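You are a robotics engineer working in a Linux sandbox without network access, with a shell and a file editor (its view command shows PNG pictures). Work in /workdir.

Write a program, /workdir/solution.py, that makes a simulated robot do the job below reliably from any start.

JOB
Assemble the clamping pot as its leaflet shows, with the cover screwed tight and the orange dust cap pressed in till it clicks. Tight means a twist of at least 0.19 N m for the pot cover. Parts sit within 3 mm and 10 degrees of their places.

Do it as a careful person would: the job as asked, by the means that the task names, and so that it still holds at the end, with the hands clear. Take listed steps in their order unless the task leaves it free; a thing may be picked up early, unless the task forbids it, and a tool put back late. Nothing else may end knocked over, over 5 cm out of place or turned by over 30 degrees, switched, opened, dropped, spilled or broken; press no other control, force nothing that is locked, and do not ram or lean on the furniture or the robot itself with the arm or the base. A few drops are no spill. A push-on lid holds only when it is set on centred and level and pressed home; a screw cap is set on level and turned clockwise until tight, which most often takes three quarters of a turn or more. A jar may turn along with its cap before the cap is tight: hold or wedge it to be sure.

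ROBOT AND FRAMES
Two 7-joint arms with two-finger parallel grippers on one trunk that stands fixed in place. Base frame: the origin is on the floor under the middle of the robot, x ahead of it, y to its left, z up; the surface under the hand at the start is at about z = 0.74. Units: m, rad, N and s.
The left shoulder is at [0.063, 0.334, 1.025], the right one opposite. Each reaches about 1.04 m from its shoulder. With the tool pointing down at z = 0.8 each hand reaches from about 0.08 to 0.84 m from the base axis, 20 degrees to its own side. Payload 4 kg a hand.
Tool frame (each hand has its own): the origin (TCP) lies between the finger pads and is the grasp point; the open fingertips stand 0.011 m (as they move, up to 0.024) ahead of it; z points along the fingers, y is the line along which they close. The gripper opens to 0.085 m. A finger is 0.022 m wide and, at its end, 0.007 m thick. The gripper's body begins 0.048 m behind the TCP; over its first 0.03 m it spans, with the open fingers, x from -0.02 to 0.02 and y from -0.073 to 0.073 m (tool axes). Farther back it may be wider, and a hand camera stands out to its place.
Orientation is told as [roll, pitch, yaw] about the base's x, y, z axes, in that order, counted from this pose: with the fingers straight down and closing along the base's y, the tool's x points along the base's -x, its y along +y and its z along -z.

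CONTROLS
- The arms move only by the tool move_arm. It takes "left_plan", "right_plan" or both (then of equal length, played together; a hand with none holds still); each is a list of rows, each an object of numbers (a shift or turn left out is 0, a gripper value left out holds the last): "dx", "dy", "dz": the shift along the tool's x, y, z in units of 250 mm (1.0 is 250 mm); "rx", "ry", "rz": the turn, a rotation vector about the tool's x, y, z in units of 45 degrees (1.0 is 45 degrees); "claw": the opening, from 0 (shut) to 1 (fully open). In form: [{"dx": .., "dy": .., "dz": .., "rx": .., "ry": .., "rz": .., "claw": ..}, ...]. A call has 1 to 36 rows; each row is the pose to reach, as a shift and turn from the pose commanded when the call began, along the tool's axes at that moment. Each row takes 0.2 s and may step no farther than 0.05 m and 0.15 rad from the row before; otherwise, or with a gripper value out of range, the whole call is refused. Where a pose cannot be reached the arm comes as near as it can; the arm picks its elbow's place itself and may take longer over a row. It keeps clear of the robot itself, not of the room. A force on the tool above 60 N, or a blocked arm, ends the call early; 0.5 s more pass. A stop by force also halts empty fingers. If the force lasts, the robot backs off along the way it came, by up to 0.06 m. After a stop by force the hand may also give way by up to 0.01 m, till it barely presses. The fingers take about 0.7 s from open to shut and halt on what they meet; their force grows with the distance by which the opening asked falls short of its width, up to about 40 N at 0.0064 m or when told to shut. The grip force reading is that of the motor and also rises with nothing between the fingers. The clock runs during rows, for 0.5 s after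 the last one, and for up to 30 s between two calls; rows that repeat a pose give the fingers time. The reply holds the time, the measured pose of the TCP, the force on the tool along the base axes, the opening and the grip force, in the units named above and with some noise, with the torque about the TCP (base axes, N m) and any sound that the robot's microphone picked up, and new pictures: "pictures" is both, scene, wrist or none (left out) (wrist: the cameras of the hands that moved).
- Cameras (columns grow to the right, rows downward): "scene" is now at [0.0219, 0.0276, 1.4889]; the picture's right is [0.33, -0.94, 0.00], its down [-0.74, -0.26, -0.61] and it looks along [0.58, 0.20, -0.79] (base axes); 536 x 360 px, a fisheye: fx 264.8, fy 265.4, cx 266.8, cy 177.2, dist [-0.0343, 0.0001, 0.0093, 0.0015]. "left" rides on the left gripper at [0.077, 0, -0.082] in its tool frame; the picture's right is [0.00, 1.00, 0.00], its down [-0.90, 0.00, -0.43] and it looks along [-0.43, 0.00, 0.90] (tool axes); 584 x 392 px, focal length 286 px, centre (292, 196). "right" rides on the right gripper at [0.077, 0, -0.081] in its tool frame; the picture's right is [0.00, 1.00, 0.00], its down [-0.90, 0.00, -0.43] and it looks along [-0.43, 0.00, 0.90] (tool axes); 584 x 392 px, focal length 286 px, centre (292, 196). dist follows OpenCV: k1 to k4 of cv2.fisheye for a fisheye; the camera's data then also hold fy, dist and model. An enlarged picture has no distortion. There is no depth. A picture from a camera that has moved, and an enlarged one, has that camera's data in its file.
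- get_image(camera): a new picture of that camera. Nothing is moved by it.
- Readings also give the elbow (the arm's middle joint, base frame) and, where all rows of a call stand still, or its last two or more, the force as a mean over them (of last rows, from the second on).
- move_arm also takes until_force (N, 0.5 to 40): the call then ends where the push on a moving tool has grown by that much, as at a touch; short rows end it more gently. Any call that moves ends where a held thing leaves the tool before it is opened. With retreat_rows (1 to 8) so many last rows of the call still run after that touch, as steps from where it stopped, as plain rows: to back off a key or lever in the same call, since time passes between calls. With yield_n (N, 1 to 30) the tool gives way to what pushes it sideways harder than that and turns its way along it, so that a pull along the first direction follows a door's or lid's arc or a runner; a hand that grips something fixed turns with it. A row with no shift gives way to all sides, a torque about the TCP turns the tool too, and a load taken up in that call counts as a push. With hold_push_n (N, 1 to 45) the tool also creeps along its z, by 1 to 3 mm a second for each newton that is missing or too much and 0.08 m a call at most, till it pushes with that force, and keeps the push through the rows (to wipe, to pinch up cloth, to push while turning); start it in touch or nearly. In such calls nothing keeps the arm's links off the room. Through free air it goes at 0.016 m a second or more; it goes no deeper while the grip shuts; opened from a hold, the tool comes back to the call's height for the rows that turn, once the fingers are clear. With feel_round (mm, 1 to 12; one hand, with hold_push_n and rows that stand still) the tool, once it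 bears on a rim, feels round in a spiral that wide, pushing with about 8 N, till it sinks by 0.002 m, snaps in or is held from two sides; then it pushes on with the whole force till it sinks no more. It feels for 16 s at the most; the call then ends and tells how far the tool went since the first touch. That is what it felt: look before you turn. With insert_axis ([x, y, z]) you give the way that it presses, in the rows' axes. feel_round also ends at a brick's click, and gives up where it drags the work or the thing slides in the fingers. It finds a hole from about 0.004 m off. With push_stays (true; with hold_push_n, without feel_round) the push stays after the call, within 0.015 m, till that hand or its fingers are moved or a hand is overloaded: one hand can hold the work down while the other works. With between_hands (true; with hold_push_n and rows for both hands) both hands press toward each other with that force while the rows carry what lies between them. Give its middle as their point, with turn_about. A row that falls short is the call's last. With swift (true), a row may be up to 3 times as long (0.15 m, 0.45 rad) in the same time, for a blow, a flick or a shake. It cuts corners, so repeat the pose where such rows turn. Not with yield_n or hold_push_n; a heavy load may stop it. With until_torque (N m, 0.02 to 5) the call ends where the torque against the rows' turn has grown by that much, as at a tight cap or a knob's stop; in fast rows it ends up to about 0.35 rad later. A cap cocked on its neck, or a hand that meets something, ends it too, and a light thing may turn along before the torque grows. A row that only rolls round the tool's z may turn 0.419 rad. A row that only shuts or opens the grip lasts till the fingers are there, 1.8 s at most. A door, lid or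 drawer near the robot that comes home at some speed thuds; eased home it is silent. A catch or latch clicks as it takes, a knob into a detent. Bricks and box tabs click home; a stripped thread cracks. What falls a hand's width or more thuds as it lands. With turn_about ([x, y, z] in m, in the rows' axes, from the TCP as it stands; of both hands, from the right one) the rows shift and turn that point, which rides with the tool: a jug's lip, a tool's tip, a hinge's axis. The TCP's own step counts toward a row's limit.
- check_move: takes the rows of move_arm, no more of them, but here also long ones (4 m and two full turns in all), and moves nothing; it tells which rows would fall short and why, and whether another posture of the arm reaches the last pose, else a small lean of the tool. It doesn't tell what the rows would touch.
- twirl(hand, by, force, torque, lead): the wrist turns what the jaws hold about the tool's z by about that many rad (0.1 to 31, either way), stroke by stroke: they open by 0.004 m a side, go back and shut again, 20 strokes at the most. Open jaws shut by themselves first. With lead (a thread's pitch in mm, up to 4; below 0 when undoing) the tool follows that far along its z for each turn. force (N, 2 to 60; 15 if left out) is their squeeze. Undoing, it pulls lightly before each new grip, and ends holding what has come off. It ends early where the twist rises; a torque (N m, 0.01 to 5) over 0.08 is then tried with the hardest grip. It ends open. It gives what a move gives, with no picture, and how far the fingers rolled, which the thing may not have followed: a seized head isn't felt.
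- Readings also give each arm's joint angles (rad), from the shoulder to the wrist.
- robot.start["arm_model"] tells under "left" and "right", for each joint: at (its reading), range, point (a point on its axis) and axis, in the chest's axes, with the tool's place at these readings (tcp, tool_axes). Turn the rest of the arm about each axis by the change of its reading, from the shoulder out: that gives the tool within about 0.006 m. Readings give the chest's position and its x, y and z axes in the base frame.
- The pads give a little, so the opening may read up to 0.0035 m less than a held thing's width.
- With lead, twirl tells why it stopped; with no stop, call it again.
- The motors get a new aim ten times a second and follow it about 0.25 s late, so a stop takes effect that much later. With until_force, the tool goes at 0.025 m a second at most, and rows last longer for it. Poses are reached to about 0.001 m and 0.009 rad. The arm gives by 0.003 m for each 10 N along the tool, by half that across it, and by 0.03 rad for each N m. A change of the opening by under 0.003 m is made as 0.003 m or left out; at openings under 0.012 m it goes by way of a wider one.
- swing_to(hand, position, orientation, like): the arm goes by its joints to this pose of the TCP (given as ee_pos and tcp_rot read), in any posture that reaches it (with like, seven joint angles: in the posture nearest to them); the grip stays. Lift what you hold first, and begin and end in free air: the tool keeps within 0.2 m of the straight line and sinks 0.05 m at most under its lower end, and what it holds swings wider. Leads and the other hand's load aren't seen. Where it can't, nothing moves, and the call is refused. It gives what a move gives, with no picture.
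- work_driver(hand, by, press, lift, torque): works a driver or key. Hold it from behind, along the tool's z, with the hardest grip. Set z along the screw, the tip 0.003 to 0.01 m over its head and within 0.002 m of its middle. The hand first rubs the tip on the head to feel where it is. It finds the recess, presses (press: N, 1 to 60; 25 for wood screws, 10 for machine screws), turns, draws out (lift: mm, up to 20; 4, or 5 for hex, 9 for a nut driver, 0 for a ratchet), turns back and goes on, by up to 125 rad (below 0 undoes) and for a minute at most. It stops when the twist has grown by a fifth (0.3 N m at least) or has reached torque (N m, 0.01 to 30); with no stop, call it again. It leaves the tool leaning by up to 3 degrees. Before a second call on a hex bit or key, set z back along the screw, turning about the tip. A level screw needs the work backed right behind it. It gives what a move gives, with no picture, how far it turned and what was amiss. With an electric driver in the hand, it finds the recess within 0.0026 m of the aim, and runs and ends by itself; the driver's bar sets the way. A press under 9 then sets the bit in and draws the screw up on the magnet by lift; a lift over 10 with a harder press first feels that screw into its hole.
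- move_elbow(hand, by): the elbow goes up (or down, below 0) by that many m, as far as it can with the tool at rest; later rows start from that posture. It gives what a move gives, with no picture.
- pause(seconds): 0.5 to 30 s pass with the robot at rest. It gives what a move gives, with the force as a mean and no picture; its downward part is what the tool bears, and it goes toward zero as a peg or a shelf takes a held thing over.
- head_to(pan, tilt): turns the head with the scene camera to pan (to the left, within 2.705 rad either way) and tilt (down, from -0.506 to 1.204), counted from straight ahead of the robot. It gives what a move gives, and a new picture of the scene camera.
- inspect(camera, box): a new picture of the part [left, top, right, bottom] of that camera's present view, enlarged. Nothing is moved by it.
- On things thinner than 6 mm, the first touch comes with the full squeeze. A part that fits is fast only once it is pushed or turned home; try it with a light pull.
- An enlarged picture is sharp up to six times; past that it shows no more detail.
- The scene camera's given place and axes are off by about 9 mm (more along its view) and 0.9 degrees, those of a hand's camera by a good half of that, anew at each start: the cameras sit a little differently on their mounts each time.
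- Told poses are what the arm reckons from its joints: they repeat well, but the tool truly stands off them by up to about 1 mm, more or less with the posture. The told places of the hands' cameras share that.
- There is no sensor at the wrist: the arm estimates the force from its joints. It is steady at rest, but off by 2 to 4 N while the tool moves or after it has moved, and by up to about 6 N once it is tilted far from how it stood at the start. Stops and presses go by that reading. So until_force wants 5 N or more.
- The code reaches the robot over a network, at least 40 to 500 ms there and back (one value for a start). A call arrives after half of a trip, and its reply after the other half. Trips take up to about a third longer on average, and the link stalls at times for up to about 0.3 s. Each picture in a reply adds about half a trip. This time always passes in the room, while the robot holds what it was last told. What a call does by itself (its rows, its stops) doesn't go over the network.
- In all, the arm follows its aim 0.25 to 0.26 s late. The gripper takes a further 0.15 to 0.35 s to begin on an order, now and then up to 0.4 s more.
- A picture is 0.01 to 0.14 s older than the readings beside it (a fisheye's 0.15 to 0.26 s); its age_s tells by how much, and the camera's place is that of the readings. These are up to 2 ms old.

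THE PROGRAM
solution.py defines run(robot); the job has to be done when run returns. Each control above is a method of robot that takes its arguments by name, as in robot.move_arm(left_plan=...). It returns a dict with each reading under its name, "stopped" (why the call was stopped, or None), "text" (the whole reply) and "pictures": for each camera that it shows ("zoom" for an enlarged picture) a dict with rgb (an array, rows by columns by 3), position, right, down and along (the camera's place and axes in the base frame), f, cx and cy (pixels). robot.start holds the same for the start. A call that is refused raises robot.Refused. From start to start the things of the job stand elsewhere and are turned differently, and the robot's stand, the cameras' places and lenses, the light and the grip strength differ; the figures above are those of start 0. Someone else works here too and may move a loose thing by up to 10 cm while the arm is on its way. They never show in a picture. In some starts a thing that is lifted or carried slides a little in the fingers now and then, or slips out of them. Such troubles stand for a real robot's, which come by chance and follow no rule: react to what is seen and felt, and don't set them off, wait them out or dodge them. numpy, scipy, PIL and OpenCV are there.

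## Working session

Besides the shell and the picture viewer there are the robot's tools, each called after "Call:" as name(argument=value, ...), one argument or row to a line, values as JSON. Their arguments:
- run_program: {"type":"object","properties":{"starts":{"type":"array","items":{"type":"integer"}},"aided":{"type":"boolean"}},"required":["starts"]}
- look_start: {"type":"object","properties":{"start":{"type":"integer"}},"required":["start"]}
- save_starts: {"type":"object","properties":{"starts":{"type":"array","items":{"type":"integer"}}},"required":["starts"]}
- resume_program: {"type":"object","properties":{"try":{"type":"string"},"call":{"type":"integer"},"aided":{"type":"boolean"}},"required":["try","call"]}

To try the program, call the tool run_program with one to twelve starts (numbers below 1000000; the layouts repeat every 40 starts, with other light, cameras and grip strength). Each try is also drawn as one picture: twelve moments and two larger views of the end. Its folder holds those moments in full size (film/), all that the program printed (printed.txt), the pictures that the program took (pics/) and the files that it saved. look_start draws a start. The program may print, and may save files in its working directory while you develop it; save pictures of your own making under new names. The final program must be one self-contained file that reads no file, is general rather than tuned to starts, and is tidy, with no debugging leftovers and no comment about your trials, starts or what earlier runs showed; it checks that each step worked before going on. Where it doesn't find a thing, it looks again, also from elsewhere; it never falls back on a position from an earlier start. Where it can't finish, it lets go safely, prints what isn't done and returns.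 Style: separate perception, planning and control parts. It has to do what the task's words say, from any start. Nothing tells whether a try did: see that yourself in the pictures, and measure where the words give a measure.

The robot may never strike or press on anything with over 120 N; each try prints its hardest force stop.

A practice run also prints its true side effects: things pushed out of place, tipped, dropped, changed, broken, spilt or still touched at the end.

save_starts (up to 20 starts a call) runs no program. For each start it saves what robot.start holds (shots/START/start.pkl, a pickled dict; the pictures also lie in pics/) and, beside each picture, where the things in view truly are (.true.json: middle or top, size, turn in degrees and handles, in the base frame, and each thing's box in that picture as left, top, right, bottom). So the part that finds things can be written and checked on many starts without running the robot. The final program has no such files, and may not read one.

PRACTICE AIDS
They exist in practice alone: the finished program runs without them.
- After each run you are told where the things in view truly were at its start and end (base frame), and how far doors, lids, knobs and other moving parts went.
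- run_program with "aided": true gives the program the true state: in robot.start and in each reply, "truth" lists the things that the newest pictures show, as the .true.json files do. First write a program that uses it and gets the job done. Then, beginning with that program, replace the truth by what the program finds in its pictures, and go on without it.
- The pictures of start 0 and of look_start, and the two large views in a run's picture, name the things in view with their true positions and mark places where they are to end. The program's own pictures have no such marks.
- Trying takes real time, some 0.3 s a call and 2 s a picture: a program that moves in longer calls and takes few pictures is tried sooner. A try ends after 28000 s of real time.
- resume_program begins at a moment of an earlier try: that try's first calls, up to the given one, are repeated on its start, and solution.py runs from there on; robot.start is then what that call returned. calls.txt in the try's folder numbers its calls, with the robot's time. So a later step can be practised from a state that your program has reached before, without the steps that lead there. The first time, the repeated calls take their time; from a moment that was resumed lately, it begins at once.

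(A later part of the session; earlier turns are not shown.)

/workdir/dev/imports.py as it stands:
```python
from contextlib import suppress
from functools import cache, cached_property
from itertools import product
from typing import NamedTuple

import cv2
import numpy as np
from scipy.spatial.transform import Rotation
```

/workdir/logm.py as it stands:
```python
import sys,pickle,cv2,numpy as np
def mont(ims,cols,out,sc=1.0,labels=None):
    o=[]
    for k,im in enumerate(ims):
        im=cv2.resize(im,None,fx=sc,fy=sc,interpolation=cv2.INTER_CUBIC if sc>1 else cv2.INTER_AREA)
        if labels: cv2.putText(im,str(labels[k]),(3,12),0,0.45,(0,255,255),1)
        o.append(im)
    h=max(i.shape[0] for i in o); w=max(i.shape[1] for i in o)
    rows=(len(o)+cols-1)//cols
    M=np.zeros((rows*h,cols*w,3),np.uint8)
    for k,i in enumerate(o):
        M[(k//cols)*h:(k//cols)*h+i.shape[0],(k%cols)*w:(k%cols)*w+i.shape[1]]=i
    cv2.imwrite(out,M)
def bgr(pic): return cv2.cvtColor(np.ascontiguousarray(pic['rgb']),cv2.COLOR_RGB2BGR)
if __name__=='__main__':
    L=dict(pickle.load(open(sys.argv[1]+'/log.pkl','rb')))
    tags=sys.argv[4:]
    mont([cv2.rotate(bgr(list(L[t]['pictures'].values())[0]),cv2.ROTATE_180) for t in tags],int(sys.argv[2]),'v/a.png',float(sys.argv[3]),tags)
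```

Call:
run_program(
  starts=[30,31,32,33,34,35,36,37,38,39,66,69],
)

```text
start 30: the program ran to its end; ended at 689 s after 342 calls; force stops 0; side effects: none; picture: runs/030_start30/film.png
truly, at the start (base frame, m): die spring middle [0.665, 0.079, 0.759], turned -29.0 degrees; die spring middle [0.423, 0.162, 0.759], turned -127.0 degrees; die spring middle [0.446, 0.254, 0.759], turned 44.0 degrees; die spring middle [0.503, 0.283, 0.751], turned -92.0 degrees; pot piston middle [0.503, 0.206, 0.756], turned 0.0 degrees; ball cage middle [0.652, 0.191, 0.753], turned 5.0 degrees; steel ball middle [0.656, 0.136, 0.754], turned -156.0 degrees; steel ball middle [0.453, 0.144, 0.754], turned 79.0 degrees; steel ball middle [0.597, 0.127, 0.766], turned -170.0 degrees; pot cover middle [0.512, -0.309, 0.783], turned 78.0 degrees; dust cap middle [0.583, -0.225, 0.759], turned 71.0 degrees; clamping pot base middle [0.55, -0.08, 0.772], turned -90.0 degrees; pot kit board middle [0.52, -0.08, 0.75], turned -90.0 degrees; sliding jaw middle [0.61, 0.428, 0.751], turned 92.0 degrees; fixed jaw middle [0.61, 0.492, 0.751], turned 92.0 degrees; clamping knob middle [0.697, 0.408, 0.758], turned -90.0 degrees
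truly, at the end (base frame, m): die spring middle [0.566, -0.065, 0.772], turned 29.0 degrees; die spring middle [0.535, -0.065, 0.772], turned -138.0 degrees; die spring middle [0.536, -0.095, 0.772], turned 100.0 degrees; die spring middle [0.565, -0.096, 0.772], turned -118.0 degrees; pot piston middle [0.551, -0.081, 0.791], turned -1.0 degrees; ball cage middle [0.551, -0.081, 0.799], turned 30.0 degrees; steel ball middle [0.571, -0.081, 0.804], turned -169.0 degrees; steel ball middle [0.541, -0.099, 0.804], turned 90.0 degrees; steel ball middle [0.541, -0.063, 0.804], turned -170.0 degrees; pot cover middle [0.55, -0.08, 0.795], turned 77.0 degrees; dust cap middle [0.55, -0.08, 0.834], turned 71.0 degrees; fixed jaw middle [0.61, 0.492, 0.751], turned 92.0 degrees; sliding jaw middle [0.61, 0.428, 0.751], turned 92.0 degrees
Setback: the fingers closed to 0 mm on the spring; Setback: the spring is no longer where it was

start 31: the program ran to its end; ended at 959 s after 378 calls; force stops 0; side effects: none; picture: runs/030_start31/film.png
truly, at the start (base frame, m): die spring middle [0.587, 0.061, 0.759], turned 28.0 degrees; die spring middle [0.835, 0.189, 0.751], turned 32.0 degrees; die spring middle [0.584, 0.165, 0.759], turned 17.0 degrees; die spring middle [0.719, 0.227, 0.759], turned -83.0 degrees; pot piston middle [0.76, 0.285, 0.753], turned 122.0 degrees; ball cage middle [0.662, 0.029, 0.753], turned 128.0 degrees; steel ball middle [0.635, 0.09, 0.754], turned 174.0 degrees; steel ball middle [0.831, 0.102, 0.746], turned -122.0 degrees; steel ball middle [0.757, 0.145, 0.766], turned -37.0 degrees; pot cover middle [0.756, -0.2, 0.783], turned 114.0 degrees; dust cap middle [0.533, -0.286, 0.759], turned 33.0 degrees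; pot kit board middle [0.67, -0.08, 0.75], turned -90.0 degrees; clamping pot base middle [0.7, -0.08, 0.772], turned -90.0 degrees
truly, at the end (base frame, m): die spring middle [0.716, -0.065, 0.772], turned 42.0 degrees; die spring middle [0.685, -0.095, 0.772], turned 62.0 degrees; die spring middle [0.685, -0.065, 0.772], turned -62.0 degrees; die spring middle [0.715, -0.095, 0.772], turned -113.0 degrees; pot piston middle [0.7, -0.08, 0.791], turned 52.0 degrees; ball cage middle [0.701, -0.079, 0.799], turned 149.0 degrees; steel ball middle [0.721, -0.08, 0.804], turned 159.0 degrees; steel ball middle [0.691, -0.062, 0.804], turned -124.0 degrees; steel ball middle [0.69, -0.097, 0.804], turned -36.0 degrees; pot cover middle [0.7, -0.08, 0.795], turned 114.0 degrees; dust cap middle [0.7, -0.08, 0.835], turned 34.0 degrees
Setback: the spring doesn't look as it did from above; Setback: the spring is no longer where it was

start 32: the program ran to its end; ended at 648 s after 322 calls; force stops 0; side effects: none; picture: runs/030_start32/film.png
truly, at the start (base frame, m): die spring middle [0.586, 0.006, 0.759], turned -165.0 degrees; die spring middle [0.737, 0.015, 0.751], turned 50.0 degrees; die spring middle [0.58, 0.281, 0.751], turned -81.0 degrees; die spring middle [0.68, -0.002, 0.759], turned 77.0 degrees; pot piston middle [0.54, 0.135, 0.756], turned -179.0 degrees; ball cage middle [0.52, 0.247, 0.753], turned -162.0 degrees; steel ball middle [0.734, 0.108, 0.746], turned -176.0 degrees; steel ball middle [0.645, 0.002, 0.754], turned -26.0 degrees; steel ball middle [0.452, 0.182, 0.754], turned 1.0 degrees; pot cover middle [0.587, -0.295, 0.783], turned 25.0 degrees; dust cap middle [0.447, -0.223, 0.759], turned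 98.0 degrees; clamping pot base middle [0.6, -0.08, 0.772], turned -90.0 degrees; pot kit board middle [0.57, -0.08, 0.75], turned -90.0 degrees; sliding jaw middle [0.66, 0.428, 0.751], turned 92.0 degrees; leaflet middle [0.85, -0.281, 0.873], turned -93.0 degrees; clamping knob middle [0.747, 0.408, 0.758], turned -90.0 degrees
truly, at the end (base frame, m): die spring middle [0.615, -0.066, 0.772], turned -96.0 degrees; die spring middle [0.615, -0.095, 0.772], turned -112.0 degrees; die spring middle [0.585, -0.065, 0.772], turned 66.0 degrees; pot piston middle [0.6, -0.08, 0.791], turned -180.0 degrees; ball cage middle [0.6, -0.08, 0.799], turned 150.0 degrees; steel ball middle [0.589, -0.063, 0.804], turned 124.0 degrees; steel ball middle [0.62, -0.08, 0.804], turned -26.0 degrees; steel ball middle [0.59, -0.098, 0.804], turned 1.0 degrees; pot cover middle [0.6, -0.08, 0.795], turned 25.0 degrees; dust cap middle [0.6, -0.08, 0.835], turned 97.0 degrees; fixed jaw middle [0.66, 0.492, 0.751], turned 92.0 degrees
clean

start 33: the program ran to its end; ended at 806 s after 358 calls; force stops 0; side effects: none; picture: runs/030_start33/film.png
truly, at the start (base frame, m): die spring middle [0.746, 0.198, 0.759], turned -128.0 degrees; die spring middle [0.623, 0.314, 0.751], turned -164.0 degrees; die spring middle [0.782, 0.233, 0.751], turned 33.0 degrees; die spring middle [0.686, 0.33, 0.746], turned 176.0 degrees; pot piston middle [0.552, 0.311, 0.756], turned 14.0 degrees; ball cage middle [0.506, 0.112, 0.753], turned 83.0 degrees; steel ball middle [0.73, 0.132, 0.754], turned -25.0 degrees; steel ball middle [0.604, 0.221, 0.754], turned -44.0 degrees; steel ball middle [0.562, 0.212, 0.754], turned 63.0 degrees; pot cover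 middle [0.686, -0.255, 0.783], turned -5.0 degrees; dust cap middle [0.612, -0.144, 0.759], turned 140.0 degrees; pot kit board middle [0.62, -0.03, 0.75], turned -90.0 degrees; clamping pot base middle [0.65, -0.03, 0.772], turned -90.0 degrees; sliding jaw middle [0.71, 0.478, 0.751], turned 92.0 degrees
truly, at the end (base frame, m): die spring middle [0.665, -0.015, 0.772], turned -77.0 degrees; die spring middle [0.636, -0.045, 0.772], turned -115.0 degrees; die spring middle [0.636, -0.015, 0.772], turned 3.0 degrees; die spring middle [0.666, -0.045, 0.772], turned -129.0 degrees; pot piston middle [0.65, -0.03, 0.791], turned -56.0 degrees; ball cage middle [0.65, -0.031, 0.799], turned 29.0 degrees; steel ball middle [0.64, -0.013, 0.804], turned -38.0 degrees; steel ball middle [0.67, -0.03, 0.804], turned -70.0 degrees; steel ball middle [0.639, -0.048, 0.804], turned 63.0 degrees; pot cover middle [0.65, -0.03, 0.795], turned -5.0 degrees; dust cap middle [0.65, -0.03, 0.834], turned 141.0 degrees
Setback: the part slipped out of the fingers

start 34: the program ran to its end; ended at 841 s after 376 calls; force stops 0; side effects: none; picture: runs/030_start34/film.png
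truly, at the start (base frame, m): die spring middle [0.667, 0.113, 0.759], turned -58.0 degrees; die spring middle [0.588, 0.03, 0.759], turned 128.0 degrees; die spring middle [0.5, -0.009, 0.759], turned -178.0 degrees; die spring middle [0.734, 0.282, 0.751], turned -123.0 degrees; pot piston middle [0.609, 0.252, 0.756], turned -155.0 degrees; ball cage middle [0.761, 0.206, 0.753], turned -22.0 degrees; steel ball middle [0.553, 0.06, 0.754], turned -84.0 degrees; steel ball middle [0.531, 0.236, 0.754], turned 135.0 degrees; steel ball middle [0.696, 0.402, 0.746], turned 0.0 degrees; pot cover middle [0.649, -0.368, 0.783], turned 47.0 degrees; dust cap middle [0.528, -0.229, 0.759], turned -139.0 degrees; sliding jaw middle [0.71, 0.428, 0.751], turned 92.0 degrees; clamping knob middle [0.797, 0.408, 0.758], turned -90.0 degrees; fixed jaw middle [0.71, 0.492, 0.751], turned 92.0 degrees; pot kit board middle [0.62, -0.08, 0.75], turned -90.0 degrees; clamping pot base middle [0.65, -0.08, 0.772], turned -90.0 degrees
truly, at the end (base frame, m): die spring middle [0.635, -0.096, 0.772], turned -158.0 degrees; die spring middle [0.666, -0.065, 0.772], turned 139.0 degrees; die spring middle [0.636, -0.065, 0.772], turned 99.0 degrees; die spring middle [0.666, -0.095, 0.772], turned -164.0 degrees; pot piston middle [0.65, -0.08, 0.791], turned -139.0 degrees; ball cage middle [0.65, -0.081, 0.799], turned -90.0 degrees; steel ball middle [0.67, -0.081, 0.804], turned -85.0 degrees; steel ball middle [0.64, -0.063, 0.804], turned 126.0 degrees; steel ball middle [0.64, -0.098, 0.804], turned -27.0 degrees; pot cover middle [0.65, -0.08, 0.795], turned 52.0 degrees; dust cap middle [0.65, -0.08, 0.835], turned -139.0 degrees
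Setback: the part slipped out of the fingers; Setback: the fingers met something over the ball

start 35: the program ran to its end; ended at 877 s after 387 calls; force stops 0; side effects: none; picture: runs/030_start35/film.png
truly, at the start (base frame, m): die spring middle [0.739, 0.139, 0.759], turned 126.0 degrees; die spring middle [0.604, 0.145, 0.759], turned 14.0 degrees; die spring middle [0.739, 0.227, 0.759], turned -65.0 degrees; pot piston middle [0.654, 0.251, 0.756], turned 8.0 degrees; ball cage middle [0.55, 0.028, 0.753], turned -103.0 degrees; steel ball middle [0.779, 0.184, 0.746], turned 95.0 degrees; steel ball middle [0.768, 0.22, 0.754], turned -47.0 degrees; steel ball middle [0.561, 0.244, 0.754], turned -52.0 degrees; pot cover middle [0.665, -0.209, 0.783], turned 23.0 degrees; dust cap middle [0.451, -0.179, 0.754], turned 105.0 degrees; pot kit board middle [0.62, -0.08, 0.75], turned -90.0 degrees; clamping pot base middle [0.65, -0.08, 0.772], turned -90.0 degrees; sliding jaw middle [0.71, 0.428, 0.751], turned 92.0 degrees
truly, at the end (base frame, m): die spring middle [0.635, -0.095, 0.772], turned 166.0 degrees; die spring middle [0.636, -0.065, 0.772], turned -4.0 degrees; die spring middle [0.666, -0.095, 0.772], turned -93.0 degrees; pot piston middle [0.651, -0.08, 0.791], turned -12.0 degrees; ball cage middle [0.651, -0.08, 0.799], turned -89.0 degrees; steel ball middle [0.671, -0.079, 0.804], turned 91.0 degrees; steel ball middle [0.641, -0.097, 0.804], turned -131.0 degrees; steel ball middle [0.641, -0.063, 0.804], turned -90.0 degrees; pot cover middle [0.65, -0.08, 0.795], turned 22.0 degrees; dust cap middle [0.451, -0.179, 0.754], turned 105.0 degrees
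Setback: the fingers closed to 2 mm on the ball; Not done: press the dust cap in (no loose dust cap is to be found).

start 36: the program ran to its end; ended at 720 s after 338 calls; force stops 0; side effects: none; picture: runs/030_start36/film.png
truly, at the start (base frame, m): die spring middle [0.444, 0.188, 0.759], turned -44.0 degrees; die spring middle [0.501, 0.044, 0.759], turned 41.0 degrees; die spring middle [0.577, -0.018, 0.759], turned -67.0 degrees; die spring middle [0.417, -0.011, 0.759], turned -120.0 degrees; pot piston middle [0.414, 0.1, 0.756], turned 159.0 degrees; ball cage middle [0.663, 0.037, 0.753], turned -21.0 degrees; steel ball middle [0.449, -0.002, 0.754], turned -55.0 degrees; steel ball middle [0.686, -0.047, 0.746], turned -27.0 degrees; steel ball middle [0.667, 0.025, 0.765], turned -144.0 degrees; pot cover middle [0.61, -0.257, 0.783], turned -71.0 degrees; dust cap middle [0.5, -0.238, 0.759], turned 173.0 degrees; clamping pot base middle [0.55, -0.13, 0.772], turned -90.0 degrees; pot kit board middle [0.52, -0.13, 0.75], turned -90.0 degrees; sliding jaw middle [0.61, 0.378, 0.751], turned 92.0 degrees; clamping knob middle [0.697, 0.358, 0.758], turned -90.0 degrees; towel middle [0.796, 0.095, 0.759], its own corners [[0.779, 0.086, 0.741], [0.737, 0.011, 0.752], [0.846, 0.01, 0.741], [0.881, 0.213, 0.741]], 25% lying open
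truly, at the end (base frame, m): die spring middle [0.565, -0.145, 0.772], turned -65.0 degrees; die spring middle [0.534, -0.145, 0.772], turned -58.0 degrees; die spring middle [0.565, -0.115, 0.772], turned -96.0 degrees; die spring middle [0.535, -0.115, 0.772], turned -120.0 degrees; pot piston middle [0.55, -0.13, 0.791], turned 158.0 degrees; ball cage middle [0.549, -0.13, 0.799], turned -91.0 degrees; steel ball middle [0.54, -0.112, 0.804], turned -54.0 degrees; steel ball middle [0.539, -0.147, 0.804], turned -27.0 degrees; steel ball middle [0.57, -0.13, 0.804], turned -145.0 degrees; pot cover middle [0.55, -0.13, 0.795], turned -72.0 degrees; dust cap middle [0.55, -0.13, 0.835], turned 173.0 degrees; fixed jaw middle [0.61, 0.442, 0.751], turned 92.0 degrees; sliding jaw middle [0.61, 0.378, 0.751], turned 92.0 degrees
clean

start 37: the program ran to its end; ended at 878 s after 397 calls; force stops 0; side effects: none; picture: runs/030_start37/film.png
truly, at the start (base frame, m): die spring middle [0.622, -0.043, 0.759], turned -71.0 degrees; die spring middle [0.462, -0.058, 0.759], turned -61.0 degrees; die spring middle [0.533, -0.047, 0.759], turned 63.0 degrees; die spring middle [0.579, -0.013, 0.759], turned -75.0 degrees; pot piston middle [0.514, 0.155, 0.756], turned 26.0 degrees; ball cage middle [0.472, 0.04, 0.753], turned -122.0 degrees; steel ball middle [0.531, 0.224, 0.746], turned -67.0 degrees; steel ball middle [0.631, 0.146, 0.766], turned 126.0 degrees; steel ball middle [0.695, 0.132, 0.754], turned -177.0 degrees; pot cover middle [0.584, -0.255, 0.783], turned -40.0 degrees; dust cap middle [0.646, -0.4, 0.759], turned 103.0 degrees; sliding jaw middle [0.66, 0.378, 0.751], turned 92.0 degrees; fixed jaw middle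 [0.66, 0.442, 0.751], turned 92.0 degrees; clamping knob middle [0.747, 0.358, 0.758], turned -90.0 degrees; clamping pot base middle [0.6, -0.13, 0.772], turned -90.0 degrees; pot kit board middle [0.57, -0.13, 0.75], turned -90.0 degrees
truly, at the end (base frame, m): die spring middle [0.616, -0.115, 0.772], turned -62.0 degrees; die spring middle [0.585, -0.145, 0.772], turned -51.0 degrees; die spring middle [0.615, -0.145, 0.772], turned -66.0 degrees; die spring middle [0.585, -0.114, 0.772], turned -146.0 degrees; pot piston middle [0.6, -0.13, 0.791], turned 16.0 degrees; ball cage middle [0.599, -0.129, 0.799], turned -90.0 degrees; steel ball middle [0.59, -0.146, 0.804], turned -37.0 degrees; steel ball middle [0.59, -0.111, 0.804], turned 125.0 degrees; steel ball middle [0.62, -0.129, 0.804], turned 172.0 degrees; pot cover middle [0.6, -0.13, 0.795], turned -40.0 degrees; dust cap middle [0.6, -0.13, 0.834], turned 113.0 degrees; fixed jaw middle [0.66, 0.442, 0.751], turned 92.0 degrees
Setback: the spring doesn't look as it did from above

start 38: the program ran to its end; ended at 694 s after 319 calls; force stops 0; side effects: none; picture: runs/030_start38/film.png
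truly, at the start (base frame, m): die spring middle [0.607, 0.242, 0.759], turned 33.0 degrees; die spring middle [0.655, 0.118, 0.759], turned -2.0 degrees; die spring middle [0.572, 0.206, 0.759], turned 7.0 degrees; die spring middle [0.509, 0.13, 0.759], turned 26.0 degrees; pot piston middle [0.643, 0.042, 0.756], turned 96.0 degrees; ball cage middle [0.456, 0.046, 0.753], turned 57.0 degrees; steel ball middle [0.548, 0.019, 0.754], turned 84.0 degrees; steel ball middle [0.633, 0.203, 0.754], turned -93.0 degrees; steel ball middle [0.621, 0.16, 0.754], turned 139.0 degrees; pot cover middle [0.584, -0.367, 0.783], turned 2.0 degrees; dust cap middle [0.543, -0.257, 0.759], turned -91.0 degrees; clamping pot base middle [0.55, -0.08, 0.772], turned -90.0 degrees; pot kit board middle [0.52, -0.08, 0.75], turned -90.0 degrees; sliding jaw middle [0.61, 0.428, 0.751], turned 92.0 degrees; clamping knob middle [0.697, 0.408, 0.758], turned -90.0 degrees; fixed jaw middle [0.61, 0.492, 0.751], turned 92.0 degrees
truly, at the end (base frame, m): die spring middle [0.565, -0.095, 0.772], turned -7.0 degrees; die spring middle [0.535, -0.096, 0.772], turned 36.0 degrees; die spring middle [0.566, -0.066, 0.772], turned 86.0 degrees; pot piston middle [0.55, -0.08, 0.791], turned 66.0 degrees; ball cage middle [0.551, -0.08, 0.799], turned 30.0 degrees; steel ball middle [0.571, -0.08, 0.804], turned 77.0 degrees; steel ball middle [0.541, -0.097, 0.804], turned -100.0 degrees; steel ball middle [0.541, -0.062, 0.804], turned 120.0 degrees; pot cover middle [0.55, -0.08, 0.795], turned 2.0 degrees; dust cap middle [0.55, -0.08, 0.834], turned -92.0 degrees; fixed jaw middle [0.61, 0.492, 0.751], turned 92.0 degrees; sliding jaw middle [0.61, 0.428, 0.751], turned 92.0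 degrees
clean

start 39: the program ran to its end; ended at 656 s after 314 calls; force stops 0; side effects: none; picture: runs/030_start39/film.png
truly, at the start (base frame, m): die spring middle [0.572, 0.224, 0.751], turned -154.0 degrees; die spring middle [0.596, -0.05, 0.759], turned -118.0 degrees; die spring middle [0.612, 0.23, 0.751], turned -47.0 degrees; die spring middle [0.578, 0.179, 0.759], turned -175.0 degrees; pot piston middle [0.742, 0.217, 0.755], turned -62.0 degrees; ball cage middle [0.525, -0.011, 0.753], turned 134.0 degrees; steel ball middle [0.551, 0.124, 0.754], turned -59.0 degrees; steel ball middle [0.704, 0.05, 0.766], turned -50.0 degrees; pot cover middle [0.572, -0.389, 0.783], turned -163.0 degrees; dust cap middle [0.691, -0.355, 0.759], turned 130.0 degrees; clamping pot base middle [0.65, -0.13, 0.772], turned -90.0 degrees; pot kit board middle [0.62, -0.13, 0.75], turned -90.0 degrees; sliding jaw middle [0.71, 0.378, 0.751], turned 92.0 degrees; fixed jaw middle [0.71, 0.442, 0.751], turned 92.0 degrees; clamping knob middle [0.797, 0.358, 0.758], turned -90.0 degrees
truly, at the end (base frame, m): die spring middle [0.635, -0.145, 0.772], turned -163.0 degrees; die spring middle [0.665, -0.114, 0.772], turned -108.0 degrees; die spring middle [0.665, -0.145, 0.772], turned -139.0 degrees; die spring middle [0.635, -0.115, 0.772], turned 105.0 degrees; pot piston middle [0.65, -0.13, 0.791], turned -143.0 degrees; ball cage middle [0.65, -0.13, 0.799], turned 151.0 degrees; steel ball middle [0.641, -0.148, 0.804], turned -60.0 degrees; steel ball middle [0.64, -0.113, 0.804], turned -130.0 degrees; pot cover middle [0.65, -0.13, 0.795], turned -153.0 degrees; dust cap middle [0.65, -0.13, 0.835], turned 131.0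 degrees
clean

start 66: the program ran to its end; ended at 694 s after 321 calls; force stops 0; side effects: none; picture: runs/030_start66/film.png
truly, at the start (base frame, m): die spring middle [0.664, 0.181, 0.759], turned 81.0 degrees; die spring middle [0.671, 0.367, 0.751], turned -137.0 degrees; die spring middle [0.836, 0.171, 0.751], turned -127.0 degrees; die spring middle [0.837, 0.26, 0.751], turned -172.0 degrees; pot piston middle [0.634, 0.244, 0.756], turned -99.0 degrees; ball cage middle [0.74, 0.367, 0.752], turned 58.0 degrees; steel ball middle [0.561, 0.091, 0.754], turned 119.0 degrees; steel ball middle [0.692, 0.179, 0.766], turned 146.0 degrees; steel ball middle [0.624, 0.326, 0.754], turned 116.0 degrees; pot cover middle [0.73, -0.232, 0.783], turned -35.0 degrees; dust cap middle [0.535, -0.104, 0.759], turned -12.0 degrees; pot kit board middle [0.67, 0.02, 0.75], turned -90.0 degrees; clamping pot base middle [0.7, 0.02, 0.772], turned -90.0 degrees
truly, at the end (base frame, m): die spring middle [0.716, 0.035, 0.772], turned 143.0 degrees; die spring middle [0.715, 0.006, 0.772], turned -177.0 degrees; die spring middle [0.685, 0.036, 0.772], turned -158.0 degrees; die spring middle [0.685, 0.005, 0.772], turned -135.0 degrees; pot piston middle [0.7, 0.02, 0.791], turned -110.0 degrees; ball cage middle [0.701, 0.02, 0.799], turned 29.0 degrees; steel ball middle [0.691, 0.038, 0.804], turned 93.0 degrees; steel ball middle [0.69, 0.003, 0.804], turned 127.0 degrees; steel ball middle [0.721, 0.02, 0.804], turned 92.0 degrees; pot cover middle [0.7, 0.02, 0.795], turned -21.0 degrees; dust cap middle [0.7, 0.02, 0.834], turned -3.0 degrees
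clean

start 69: the program ran to its end; ended at 774 s after 369 calls; force stops 0; side effects: none; picture: runs/030_start69/film.png
truly, at the start (base frame, m): die spring middle [0.434, 0.2, 0.759], turned 36.0 degrees; die spring middle [0.42, 0.238, 0.759], turned -41.0 degrees; die spring middle [0.594, 0.322, 0.746], turned 179.0 degrees; die spring middle [0.552, 0.293, 0.759], turned -150.0 degrees; pot piston middle [0.656, 0.321, 0.754], turned 108.0 degrees; ball cage middle [0.477, 0.135, 0.753], turned 96.0 degrees; steel ball middle [0.634, 0.104, 0.754], turned 76.0 degrees; steel ball middle [0.493, 0.27, 0.754], turned 102.0 degrees; steel ball middle [0.408, 0.107, 0.754], turned 159.0 degrees; pot cover middle [0.567, -0.147, 0.783], turned -109.0 degrees; dust cap middle [0.476, -0.212, 0.761], turned -79.0 degrees; clamping pot base middle [0.55, -0.03, 0.772], turned -90.0 degrees; pot kit board middle [0.52, -0.03, 0.75], turned -90.0 degrees; sliding jaw middle [0.61, 0.478, 0.751], turned 92.0 degrees; clamping knob middle [0.697, 0.458, 0.758], turned -90.0 degrees; fixed jaw middle [0.61, 0.542, 0.751], turned 92.0 degrees
truly, at the end (base frame, m): die spring middle [0.565, -0.015, 0.772], turned 95.0 degrees; die spring middle [0.535, -0.015, 0.772], turned -55.0 degrees; die spring middle [0.565, -0.046, 0.772], turned -87.0 degrees; die spring middle [0.535, -0.045, 0.772], turned -101.0 degrees; pot piston middle [0.55, -0.03, 0.791], turned 27.0 degrees; ball cage middle [0.55, -0.03, 0.799], turned 31.0 degrees; steel ball middle [0.57, -0.03, 0.804], turned 76.0 degrees; steel ball middle [0.54, -0.047, 0.804], turned 103.0 degrees; steel ball middle [0.54, -0.012, 0.804], turned 159.0 degrees; pot cover middle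 [0.55, -0.03, 0.795], turned -107.0 degrees; dust cap middle [0.55, -0.03, 0.834], turned -68.0 degrees; fixed jaw middle [0.61, 0.542, 0.751], turned 92.0 degrees; sliding jaw middle [0.61, 0.478, 0.751], turned 92.0 degrees
clean
```

```bash
cd /workdir && tail -32 runs/030_start35/log.txt | cut -c1-200; for s in 30 34 35 37 33; do echo == $s; grep -B6 -A5 '   !' runs/030_start$s/log.txt | grep -v ">>" | cut -c1-190; done
```

```text
 664.8 #334   inhand d [0.1, 0.2, -0.0] rot 0.0 q0.81  
 669.3 #337   home [-0.3, 0.4, 0.1] 0.005
 672.2 #338   feel False dz -0.3 dxy [0.3, -0.2] F [-0.0, -0.0, -2.0]
 676.2 #341   home [0.3, -0.4, -0.2] 0.008
 679.6 #342   feel False dz 2.6 dxy [-0.3, 0.1] F [-2.0, 1.0, 1.0]
 680.9 #343   fingers 61.5 -> 61.2
 686.4 #346   see cov[0.2,-0.4,51.7] q1.0
 686.4 #346   empty 0
 696.8 #351   feel False dz -0.1 dxy [0.5, 0.2] F [-1.0, -1.0, 2.0]
 696.8 #352     twirl  ['fingers rolled: 12.008'] 
 748.8 #353     twirl the twist at the wrist rose to the torque asked for ['fingers rolled: 6.807'] 
 804.5 #354   fingers 65.5 -> 66.0
 808.2 #356   fingers 85.0 -> 85.2
 808.2 #357   height 0.2 
 808.2 #357 >> Done: screw the cover tight.
 811.9 #359   see 
 815.6 #361   see 
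 819.6 #363   see 
 826.7 #365 park right [-0.5, 0.15, 0.26, 1.77, -0.04, 1.23, 0.07]
 830.9 #367   see 
 834.6 #369   see 
 838.1 #371   see 
 842.2 #373   see 
 846.3 #375   see 
 850.4 #377   see 
 857.1 #379 park left [-0.69, 0.14, 0.05, 1.78, -0.01, 1.22, 0.03]
 861.0 #381   see 
 865.5 #383   see 
 870.0 #385   see 
 870.0 #385 >> Not done: press the dust cap in (no loose dust cap is to be found).
 877.4 #387 park right [-0.57, 0.15, 0.17, 1.77, -0.03, 1.22, 0.04]
 877.4 #387 end cpu 46
== 30
 228.8 #120   measure spring [-46.8, 363.0, 3.0] t0 y0 d [-0.0, -0.0, -0.2] q0.94 
 228.8 #120 MOVE spring left final merit -0.1 open 22 pick [-46.8, 363.0, 30.0] t0 y-10 place [15.0, -15.0, 51.0] t0 y-40
 235.5 #125   home [-0.4, -0.4, 0.1] 0.006
 237.5 #126   feel False dz 0.1 dxy [0.2, 0.1] F [-0.0, -0.0, 0.0]
 239.3 #127   fingers 0.0 -> 0.0
 241.1 #128   fingers 22.0 -> 22.0
 241.1 #128    ! the fingers closed to 0 mm on the spring q [0.04, 0.7, -0.09, 1.85, 0.12, 0.6, -0.04] at [504.0, 282.0, 778.0]
 246.3 #131   see pis[-46.9,285.1,1] q0.7
 249.9 #133   see pis[-46.7,286.4,9.9] q1.0 spr[35.4,371.3,3.1] q1.0 bal[47.3,203.7,18] q0.5 bal[-98.5,223.8,6] q0.6
 249.9 #133    ! the spring is no longer where it was q [0.05, 0.09, -0.11, 1.95, 0.06, 0.85, -0.19] at [450.0, 282.0, 1000.0]
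 253.9 #135   see spr[35,372.4,3.2] q1.0
 257.2 #137   measure spring [34.9, 372.4, 3.0] t0 y1 d [-0.2, -0.1, -0.2] q0.80 
 257.2 #137 MOVE spring left final merit -0.1 open 22 pick [34.9, 372.4, 30.0] t0 y-0 place [15.0, -15.0, 51.0] t0 y-40
 263.9 #142   home [-0.3, -0.4, 0.4] 0.005
== 34
 296.6 #145   measure piston [-40.7, 332.2, 8.5] t0 y-0 d [-0.2, 0.0, -0.1] q0.99 
 296.6 #145 MOVE piston left final merit -2.2 open 71 pick [-40.7, 335.2, 22.2] t9 y-90 place [-2.3, 1.9, 57.2] t9 y-40
 304.4 #150   feel False dz 0.2 dxy [-0.3, 0.6] F [-1.0, -1.0, 0.0]
 306.3 #151   fingers 0.0 -> 57.1
 307.8 #152   feel False dz 0.0 dxy [-0.2, 0.2] F [-1.0, -1.0, -2.0]
 307.8 #153     move_arm stopped in row 10 (left hand): the held thing left the tool; the commanded pose is now the measured one [] 
 310.6 #153    ! the part slipped out of the fingers q [0.14, 0.96, -0.45, 1.27, 0.36, 0.88, 0.51] at [628.0, 82.0, 795.0]
 317.0 #156   see pis[-32,230.1,16.8]t17 q0.9 bal[-118.6,317.2,6] q0.8 bal[-97,140.2,6] q0.8
 324.5 #158 park left [-0.65, 0.14, 0.08, 1.78, -0.0, 1.22, 0.03]
 330.1 #160   see pis[-32.4,230.3,16.3]t17 q1.0
 333.9 #162   measure piston [-32.3, 229.9, 16.8] t17 y-0 d [0.1, -0.4, 0.4] q0.95 
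--
 538.0 #268   see bal[47,482.6,-2] q0.4
 543.1 #270   see bal[46.6,481.7,-2] q0.6
 547.8 #272   measure ball [46.6, 481.9, -2.0] t0 y0 d [0.0, 0.2, -0.0] q0.81 
 547.8 #272 MOVE ball left final merit -4.8 open 22 pick [50.8, 482.6, 20.5] t9 y10 place [-6.4, -20.7, 83.5] t9 y-30
 555.9 #277   home [-1.8, 1.2, -1.5] 0.003
 557.5 #278   feel True dz 12.3 dxy [0.0, -0.3] F [1.0, -0.0, 1.0]
 557.5 #278    ! the fingers met something over the ball q [-0.24, 0.97, -0.26, 1.23, 0.32, 0.83, -0.27] at [699.0, 404.0, 781.0]
 563.7 #281   see bal[46.9,482.1,-2] q0.8
 568.0 #283   measure ball [46.6, 481.8, -2.0] t0 y-0 d [-0.3, -0.2, 0.0] q0.80 
 568.0 #283 MOVE ball left final merit -4.8 open 22 pick [50.7, 482.6, 20.5] t9 y10 place [-6.4, -20.7, 83.5] t9 y-30
 576.1 #288   home [-0.2, -0.5, 0.1] 0.004
== 35
 539.6 #266   measure ball [198.6, 302.1, -2.0] t0 y-0 d [-0.2, 0.1, 0.0] q0.77 
 539.6 #266 MOVE ball left aside merit -3.8 open 22 pick [199.0, 302.0, 20.8] t17 y-10 place [-89.9, 179.8, 28.8] t17 y0
 548.3 #271   home [-0.6, -0.5, 0.1] 0.008
 550.6 #272   feel False dz -0.0 dxy [0.2, 0.4] F [0.0, -1.0, 2.0]
 552.5 #273   fingers 0.0 -> 1.5
 554.3 #274   fingers 22.0 -> 21.6
 554.3 #274    ! the fingers closed to 2 mm on the ball q [0.04, 1.3, -0.37, 0.56, 0.39, 1.02, -0.07] at [849.0, 222.0, 769.0]
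 560.7 #277   see bal[144.5,309.3,-2] q0.8
 563.5 #279   see bal[144.9,308.9,-2] q0.8
 568.5 #281   measure ball [144.8, 309.1, -2.0] t0 y0 d [-0.2, 0.3, 0.0] q0.83 
 568.5 #281 MOVE ball left aside merit -2.3 open 22 pick [144.1, 309.3, 19.7] t9 y-10 place [-91.0, 180.0, 27.7] t9 y-10
== 37
 136.6 #56   feel False dz 3.0 dxy [0.3, 0.1] F [-2.0, -1.0, 6.0]
 138.0 #57   fingers 18.0 -> 18.4
 143.1 #60   see spr[16.3,15.9,24] q0.5
 143.1 #60   empty 3
 146.5 #62   see spr[-66.9,82.7,10.8] q1.0
 150.7 #64   measure spring [-66.9, 82.7, 11.0] t0 y-0 d [-0.0, -0.0, 0.2] q0.00 
 150.7 #64    ! the spring doesn't look as it did from above q [0.45, 0.8, -0.15, 1.41, 0.14, 0.94, -0.12] at [534.0, -47.0, 826.0]
 156.8 #67   see spr[-71.3,155.1,6]t90 q0.5
 159.8 #69   see cag[-127.9,169.8,5.6] q1.0 spr[-71.4,154.3,5.9]t90 q0.5 spr[-20.8,116.8,10.9] q1.0
 164.9 #71   measure spring [-71.7, 154.4, 6.0] t90 y2 d [-0.3, 0.1, 0.1] q0.94 
 164.9 #71 MOVE spring right aside merit -0.2 open 22 pick [-71.7, 154.4, 27.5] t0 y92 place [-130.0, 0.1, 27.5] t0 y50
== 33
 244.1 #116 MOVE spring left aside merit -0.6 open 22 pick [35.5, 358.8, 19.5] t0 y86 place [-130.0, 39.9, 27.5] t0 y50
 251.8 #121   home [0.2, -0.8, -0.7] 0.010
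 253.9 #122   feel False dz -0.1 dxy [0.0, -0.1] F [-0.0, -2.0, 1.0]
 255.7 #123   fingers 0.0 -> 11.5
 257.2 #124   feel False dz 0.1 dxy [-0.5, 0.1] F [0.0, -2.0, -1.0]
 257.2 #125     move_arm stopped in row 16 (left hand): the held thing left the tool; the commanded pose is now the measured one [] 
 261.0 #125    ! the part slipped out of the fingers q [0.51, 0.85, -0.02, 1.42, 0.01, 0.87, -1.49] at [542.0, 52.0, 789.0]
 266.7 #128   see cag[-143.9,141.9,5.7] q1.0 spr[-91.2,117.5,6]t90 q0.4 bal[-45.9,251.4,6] q0.7 bal[-88,242.2,6] q0.6
 271.3 #130   see spr[-92.4,117.7,5.9]t90 q0.6
 278.6 #132   measure spring [-92.3, 117.3, 6.0] t90 y-33 d [0.1, -0.4, 0.1] q0.89 
 278.6 #132 MOVE spring left aside merit -1.8 open 22 pick [-80.9, 134.7, 23.5] t60 y-123 place [-131.0, 22.4, 31.8] t30 y-93
```

```bash
cd /workdir && python dev/rv.py 3 1 30_34 268 270 272 30_35 361 381 383
```

```text
(no output)
```

View /workdir/v/a.png

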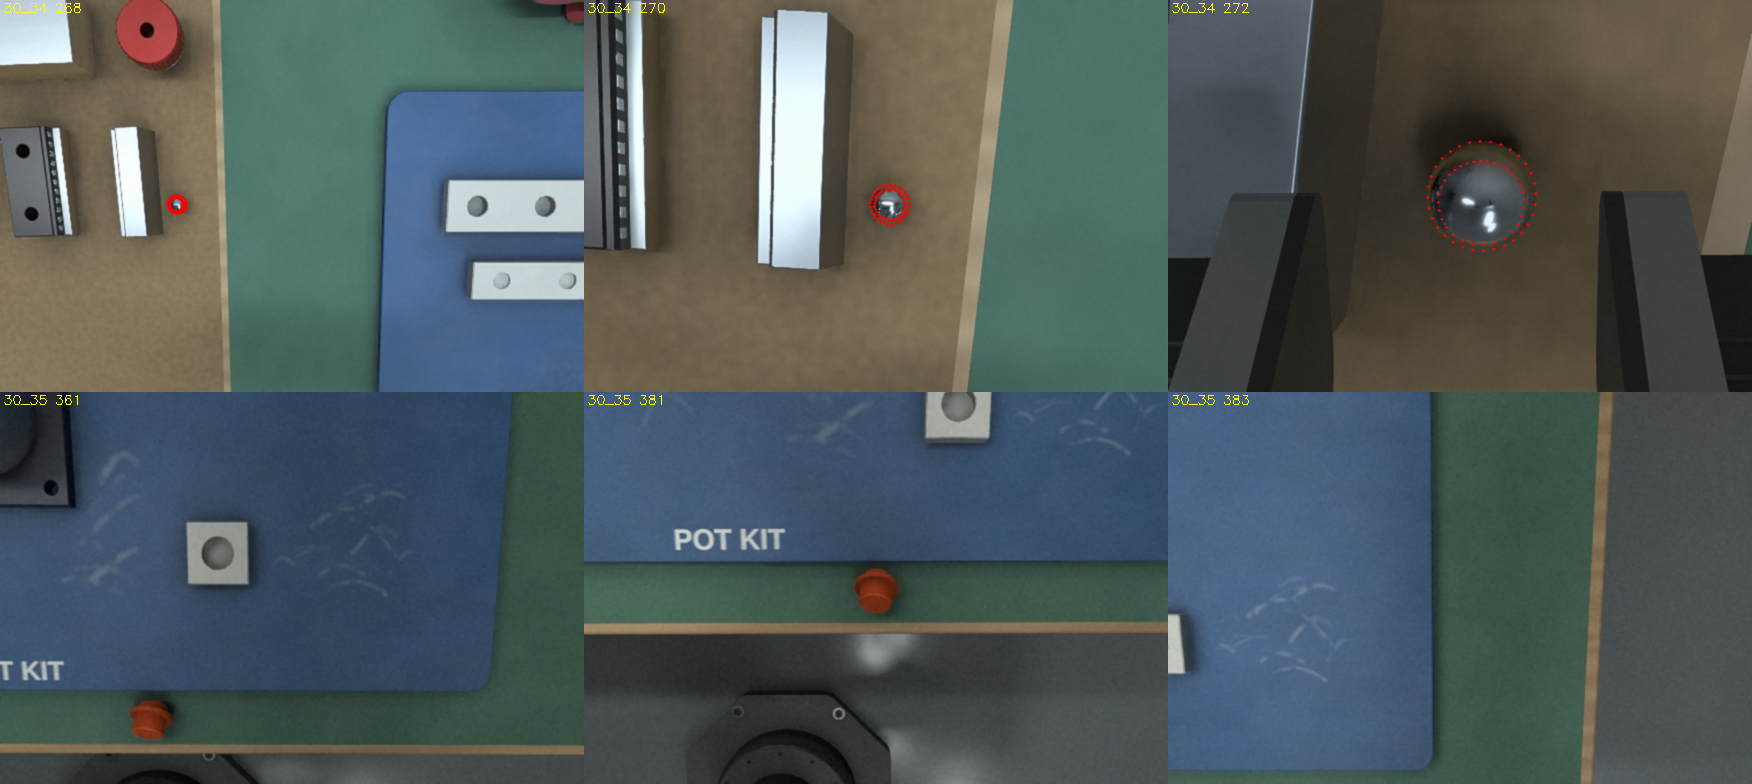

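```bash
cd /workdir && grep "see.*bal\|MOVE\|!" runs/030_start35/log.txt | cut -c1-200 | head -50; python dev/rv.py 3 1 30_35 264 266 277 -p
```

```text
  89.8 #33   see cag[-100.9,108.2,5] q1.0 spr[-45.7,224.8,11] q0.7 bal[-88.3,325,6] q0.7
  93.6 #35   see pis[5,331,10] q1.0 spr[90,308,11] q0.6 spr[-46,226,11] q0.5 spr[81,188,11] q0.7 spr[89,219,11] q0.9 bal[130,264,-2] q0.6 bal[118,301,6] q0.6
  98.7 #37   see spr[89,218.9,10.9] q1.0 spr[80.7,187.7,10.9] q1.0 bal[129.7,264.9,-2] q0.8
 103.1 #39 MOVE spring left final merit -3.1 open 22 pick [83.0, 187.8, 38.7] t9 y-0 place [17.1, 15.8, 51.7] t9 y20
 144.9 #62 MOVE spring left final merit -0.8 open 22 pick [-46.4, 224.9, 38.0] t0 y-20 place [-15.0, 15.0, 51.0] t0 y-40
 177.6 #80   see spr[88.9,218.9,10.8] q1.0 bal[129.7,264.3,-2] q0.6
 181.4 #82 MOVE spring left final merit -2.3 open 22 pick [82.7, 221.2, 37.3] t9 y-20 place [-21.2, -17.3, 50.3] t9 y20
 224.8 #106   see spr[89.1,306.9,10.8] q1.0 bal[129.1,263.8,-2] q0.7
 228.6 #108 MOVE spring left final merit -2.0 open 22 pick [88.1, 307.1, 38.2] t9 y-10 place [14.5, -14.5, 51.2] t9 y-40
 275.0 #134 MOVE piston left final merit -2.4 open 71 pick [1.0, 331.4, 24.2] t9 y-10 place [-2.6, 1.5, 59.2] t9 y-30
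 325.9 #160 MOVE cage right final merit -0.0 open 73 pick [-100.1, 107.9, 22.0] t0 y30 place [-0.0, 0.0, 68.0] t0 y44
 364.8 #179   see bal[129,263.7,-2] q0.8
 370.0 #181 MOVE ball left aside merit -2.4 open 22 pick [131.2, 263.9, 20.2] t9 y-0 place [-88.1, 179.4, 28.2] t9 y-10
 412.4 #203   see bal[-90.2,180.1,6] q0.8
 416.2 #205 MOVE ball right final merit -1.1 open 22 pick [-90.3, 180.2, 27.5] t0 y40 place [20.7, 0.3, 82.5] t0 y40
 445.3 #222   see bal[21.6,0.6,56] q0.7
 456.7 #226   see bal[-89.1,323.9,6] q0.9
 460.8 #228 MOVE ball left final merit -3.6 open 22 pick [-92.8, 324.4, 28.3] t9 y-10 place [-11.9, 20.2, 83.3] t9 y-50
 492.2 #246   see bal[-10,18,56] q0.8 bal[21.8,0.7,56] q0.8
 529.8 #262   see bal[199.1,303.1,-2] q0.5
 534.8 #264   see bal[198.7,301.9,-2] q0.8
 539.6 #266 MOVE ball left aside merit -3.8 open 22 pick [199.0, 302.0, 20.8] t17 y-10 place [-89.9, 179.8, 28.8] t17 y0
 554.3 #274    ! the fingers closed to 2 mm on the ball q [0.04, 1.3, -0.37, 0.56, 0.39, 1.02, -0.07] at [849.0, 222.0, 769.0]
 560.7 #277   see bal[144.5,309.3,-2] q0.8
 563.5 #279   see bal[144.9,308.9,-2] q0.8
 568.5 #281 MOVE ball left aside merit -2.3 open 22 pick [144.1, 309.3, 19.7] t9 y-10 place [-91.0, 180.0, 27.7] t9 y-10
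 608.9 #301   see bal[-90,179.9,6] q0.8
 612.6 #303 MOVE ball right final merit -1.0 open 22 pick [-89.8, 180.1, 27.5] t0 y40 place [-9.2, -17.4, 82.5] t0 y40
 641.7 #320   see bal[-10.3,17.4,56] q0.8 bal[21.6,0.5,56] q0.7 bal[-9.7,-18.4,56] q0.8
 648.9 #324 MOVE cover right final merit -0.0 open 66 pick [14.9, -129.1, 79.3] t0 y10 place [-0.0, 0.0, 96.3] t0 y10
```

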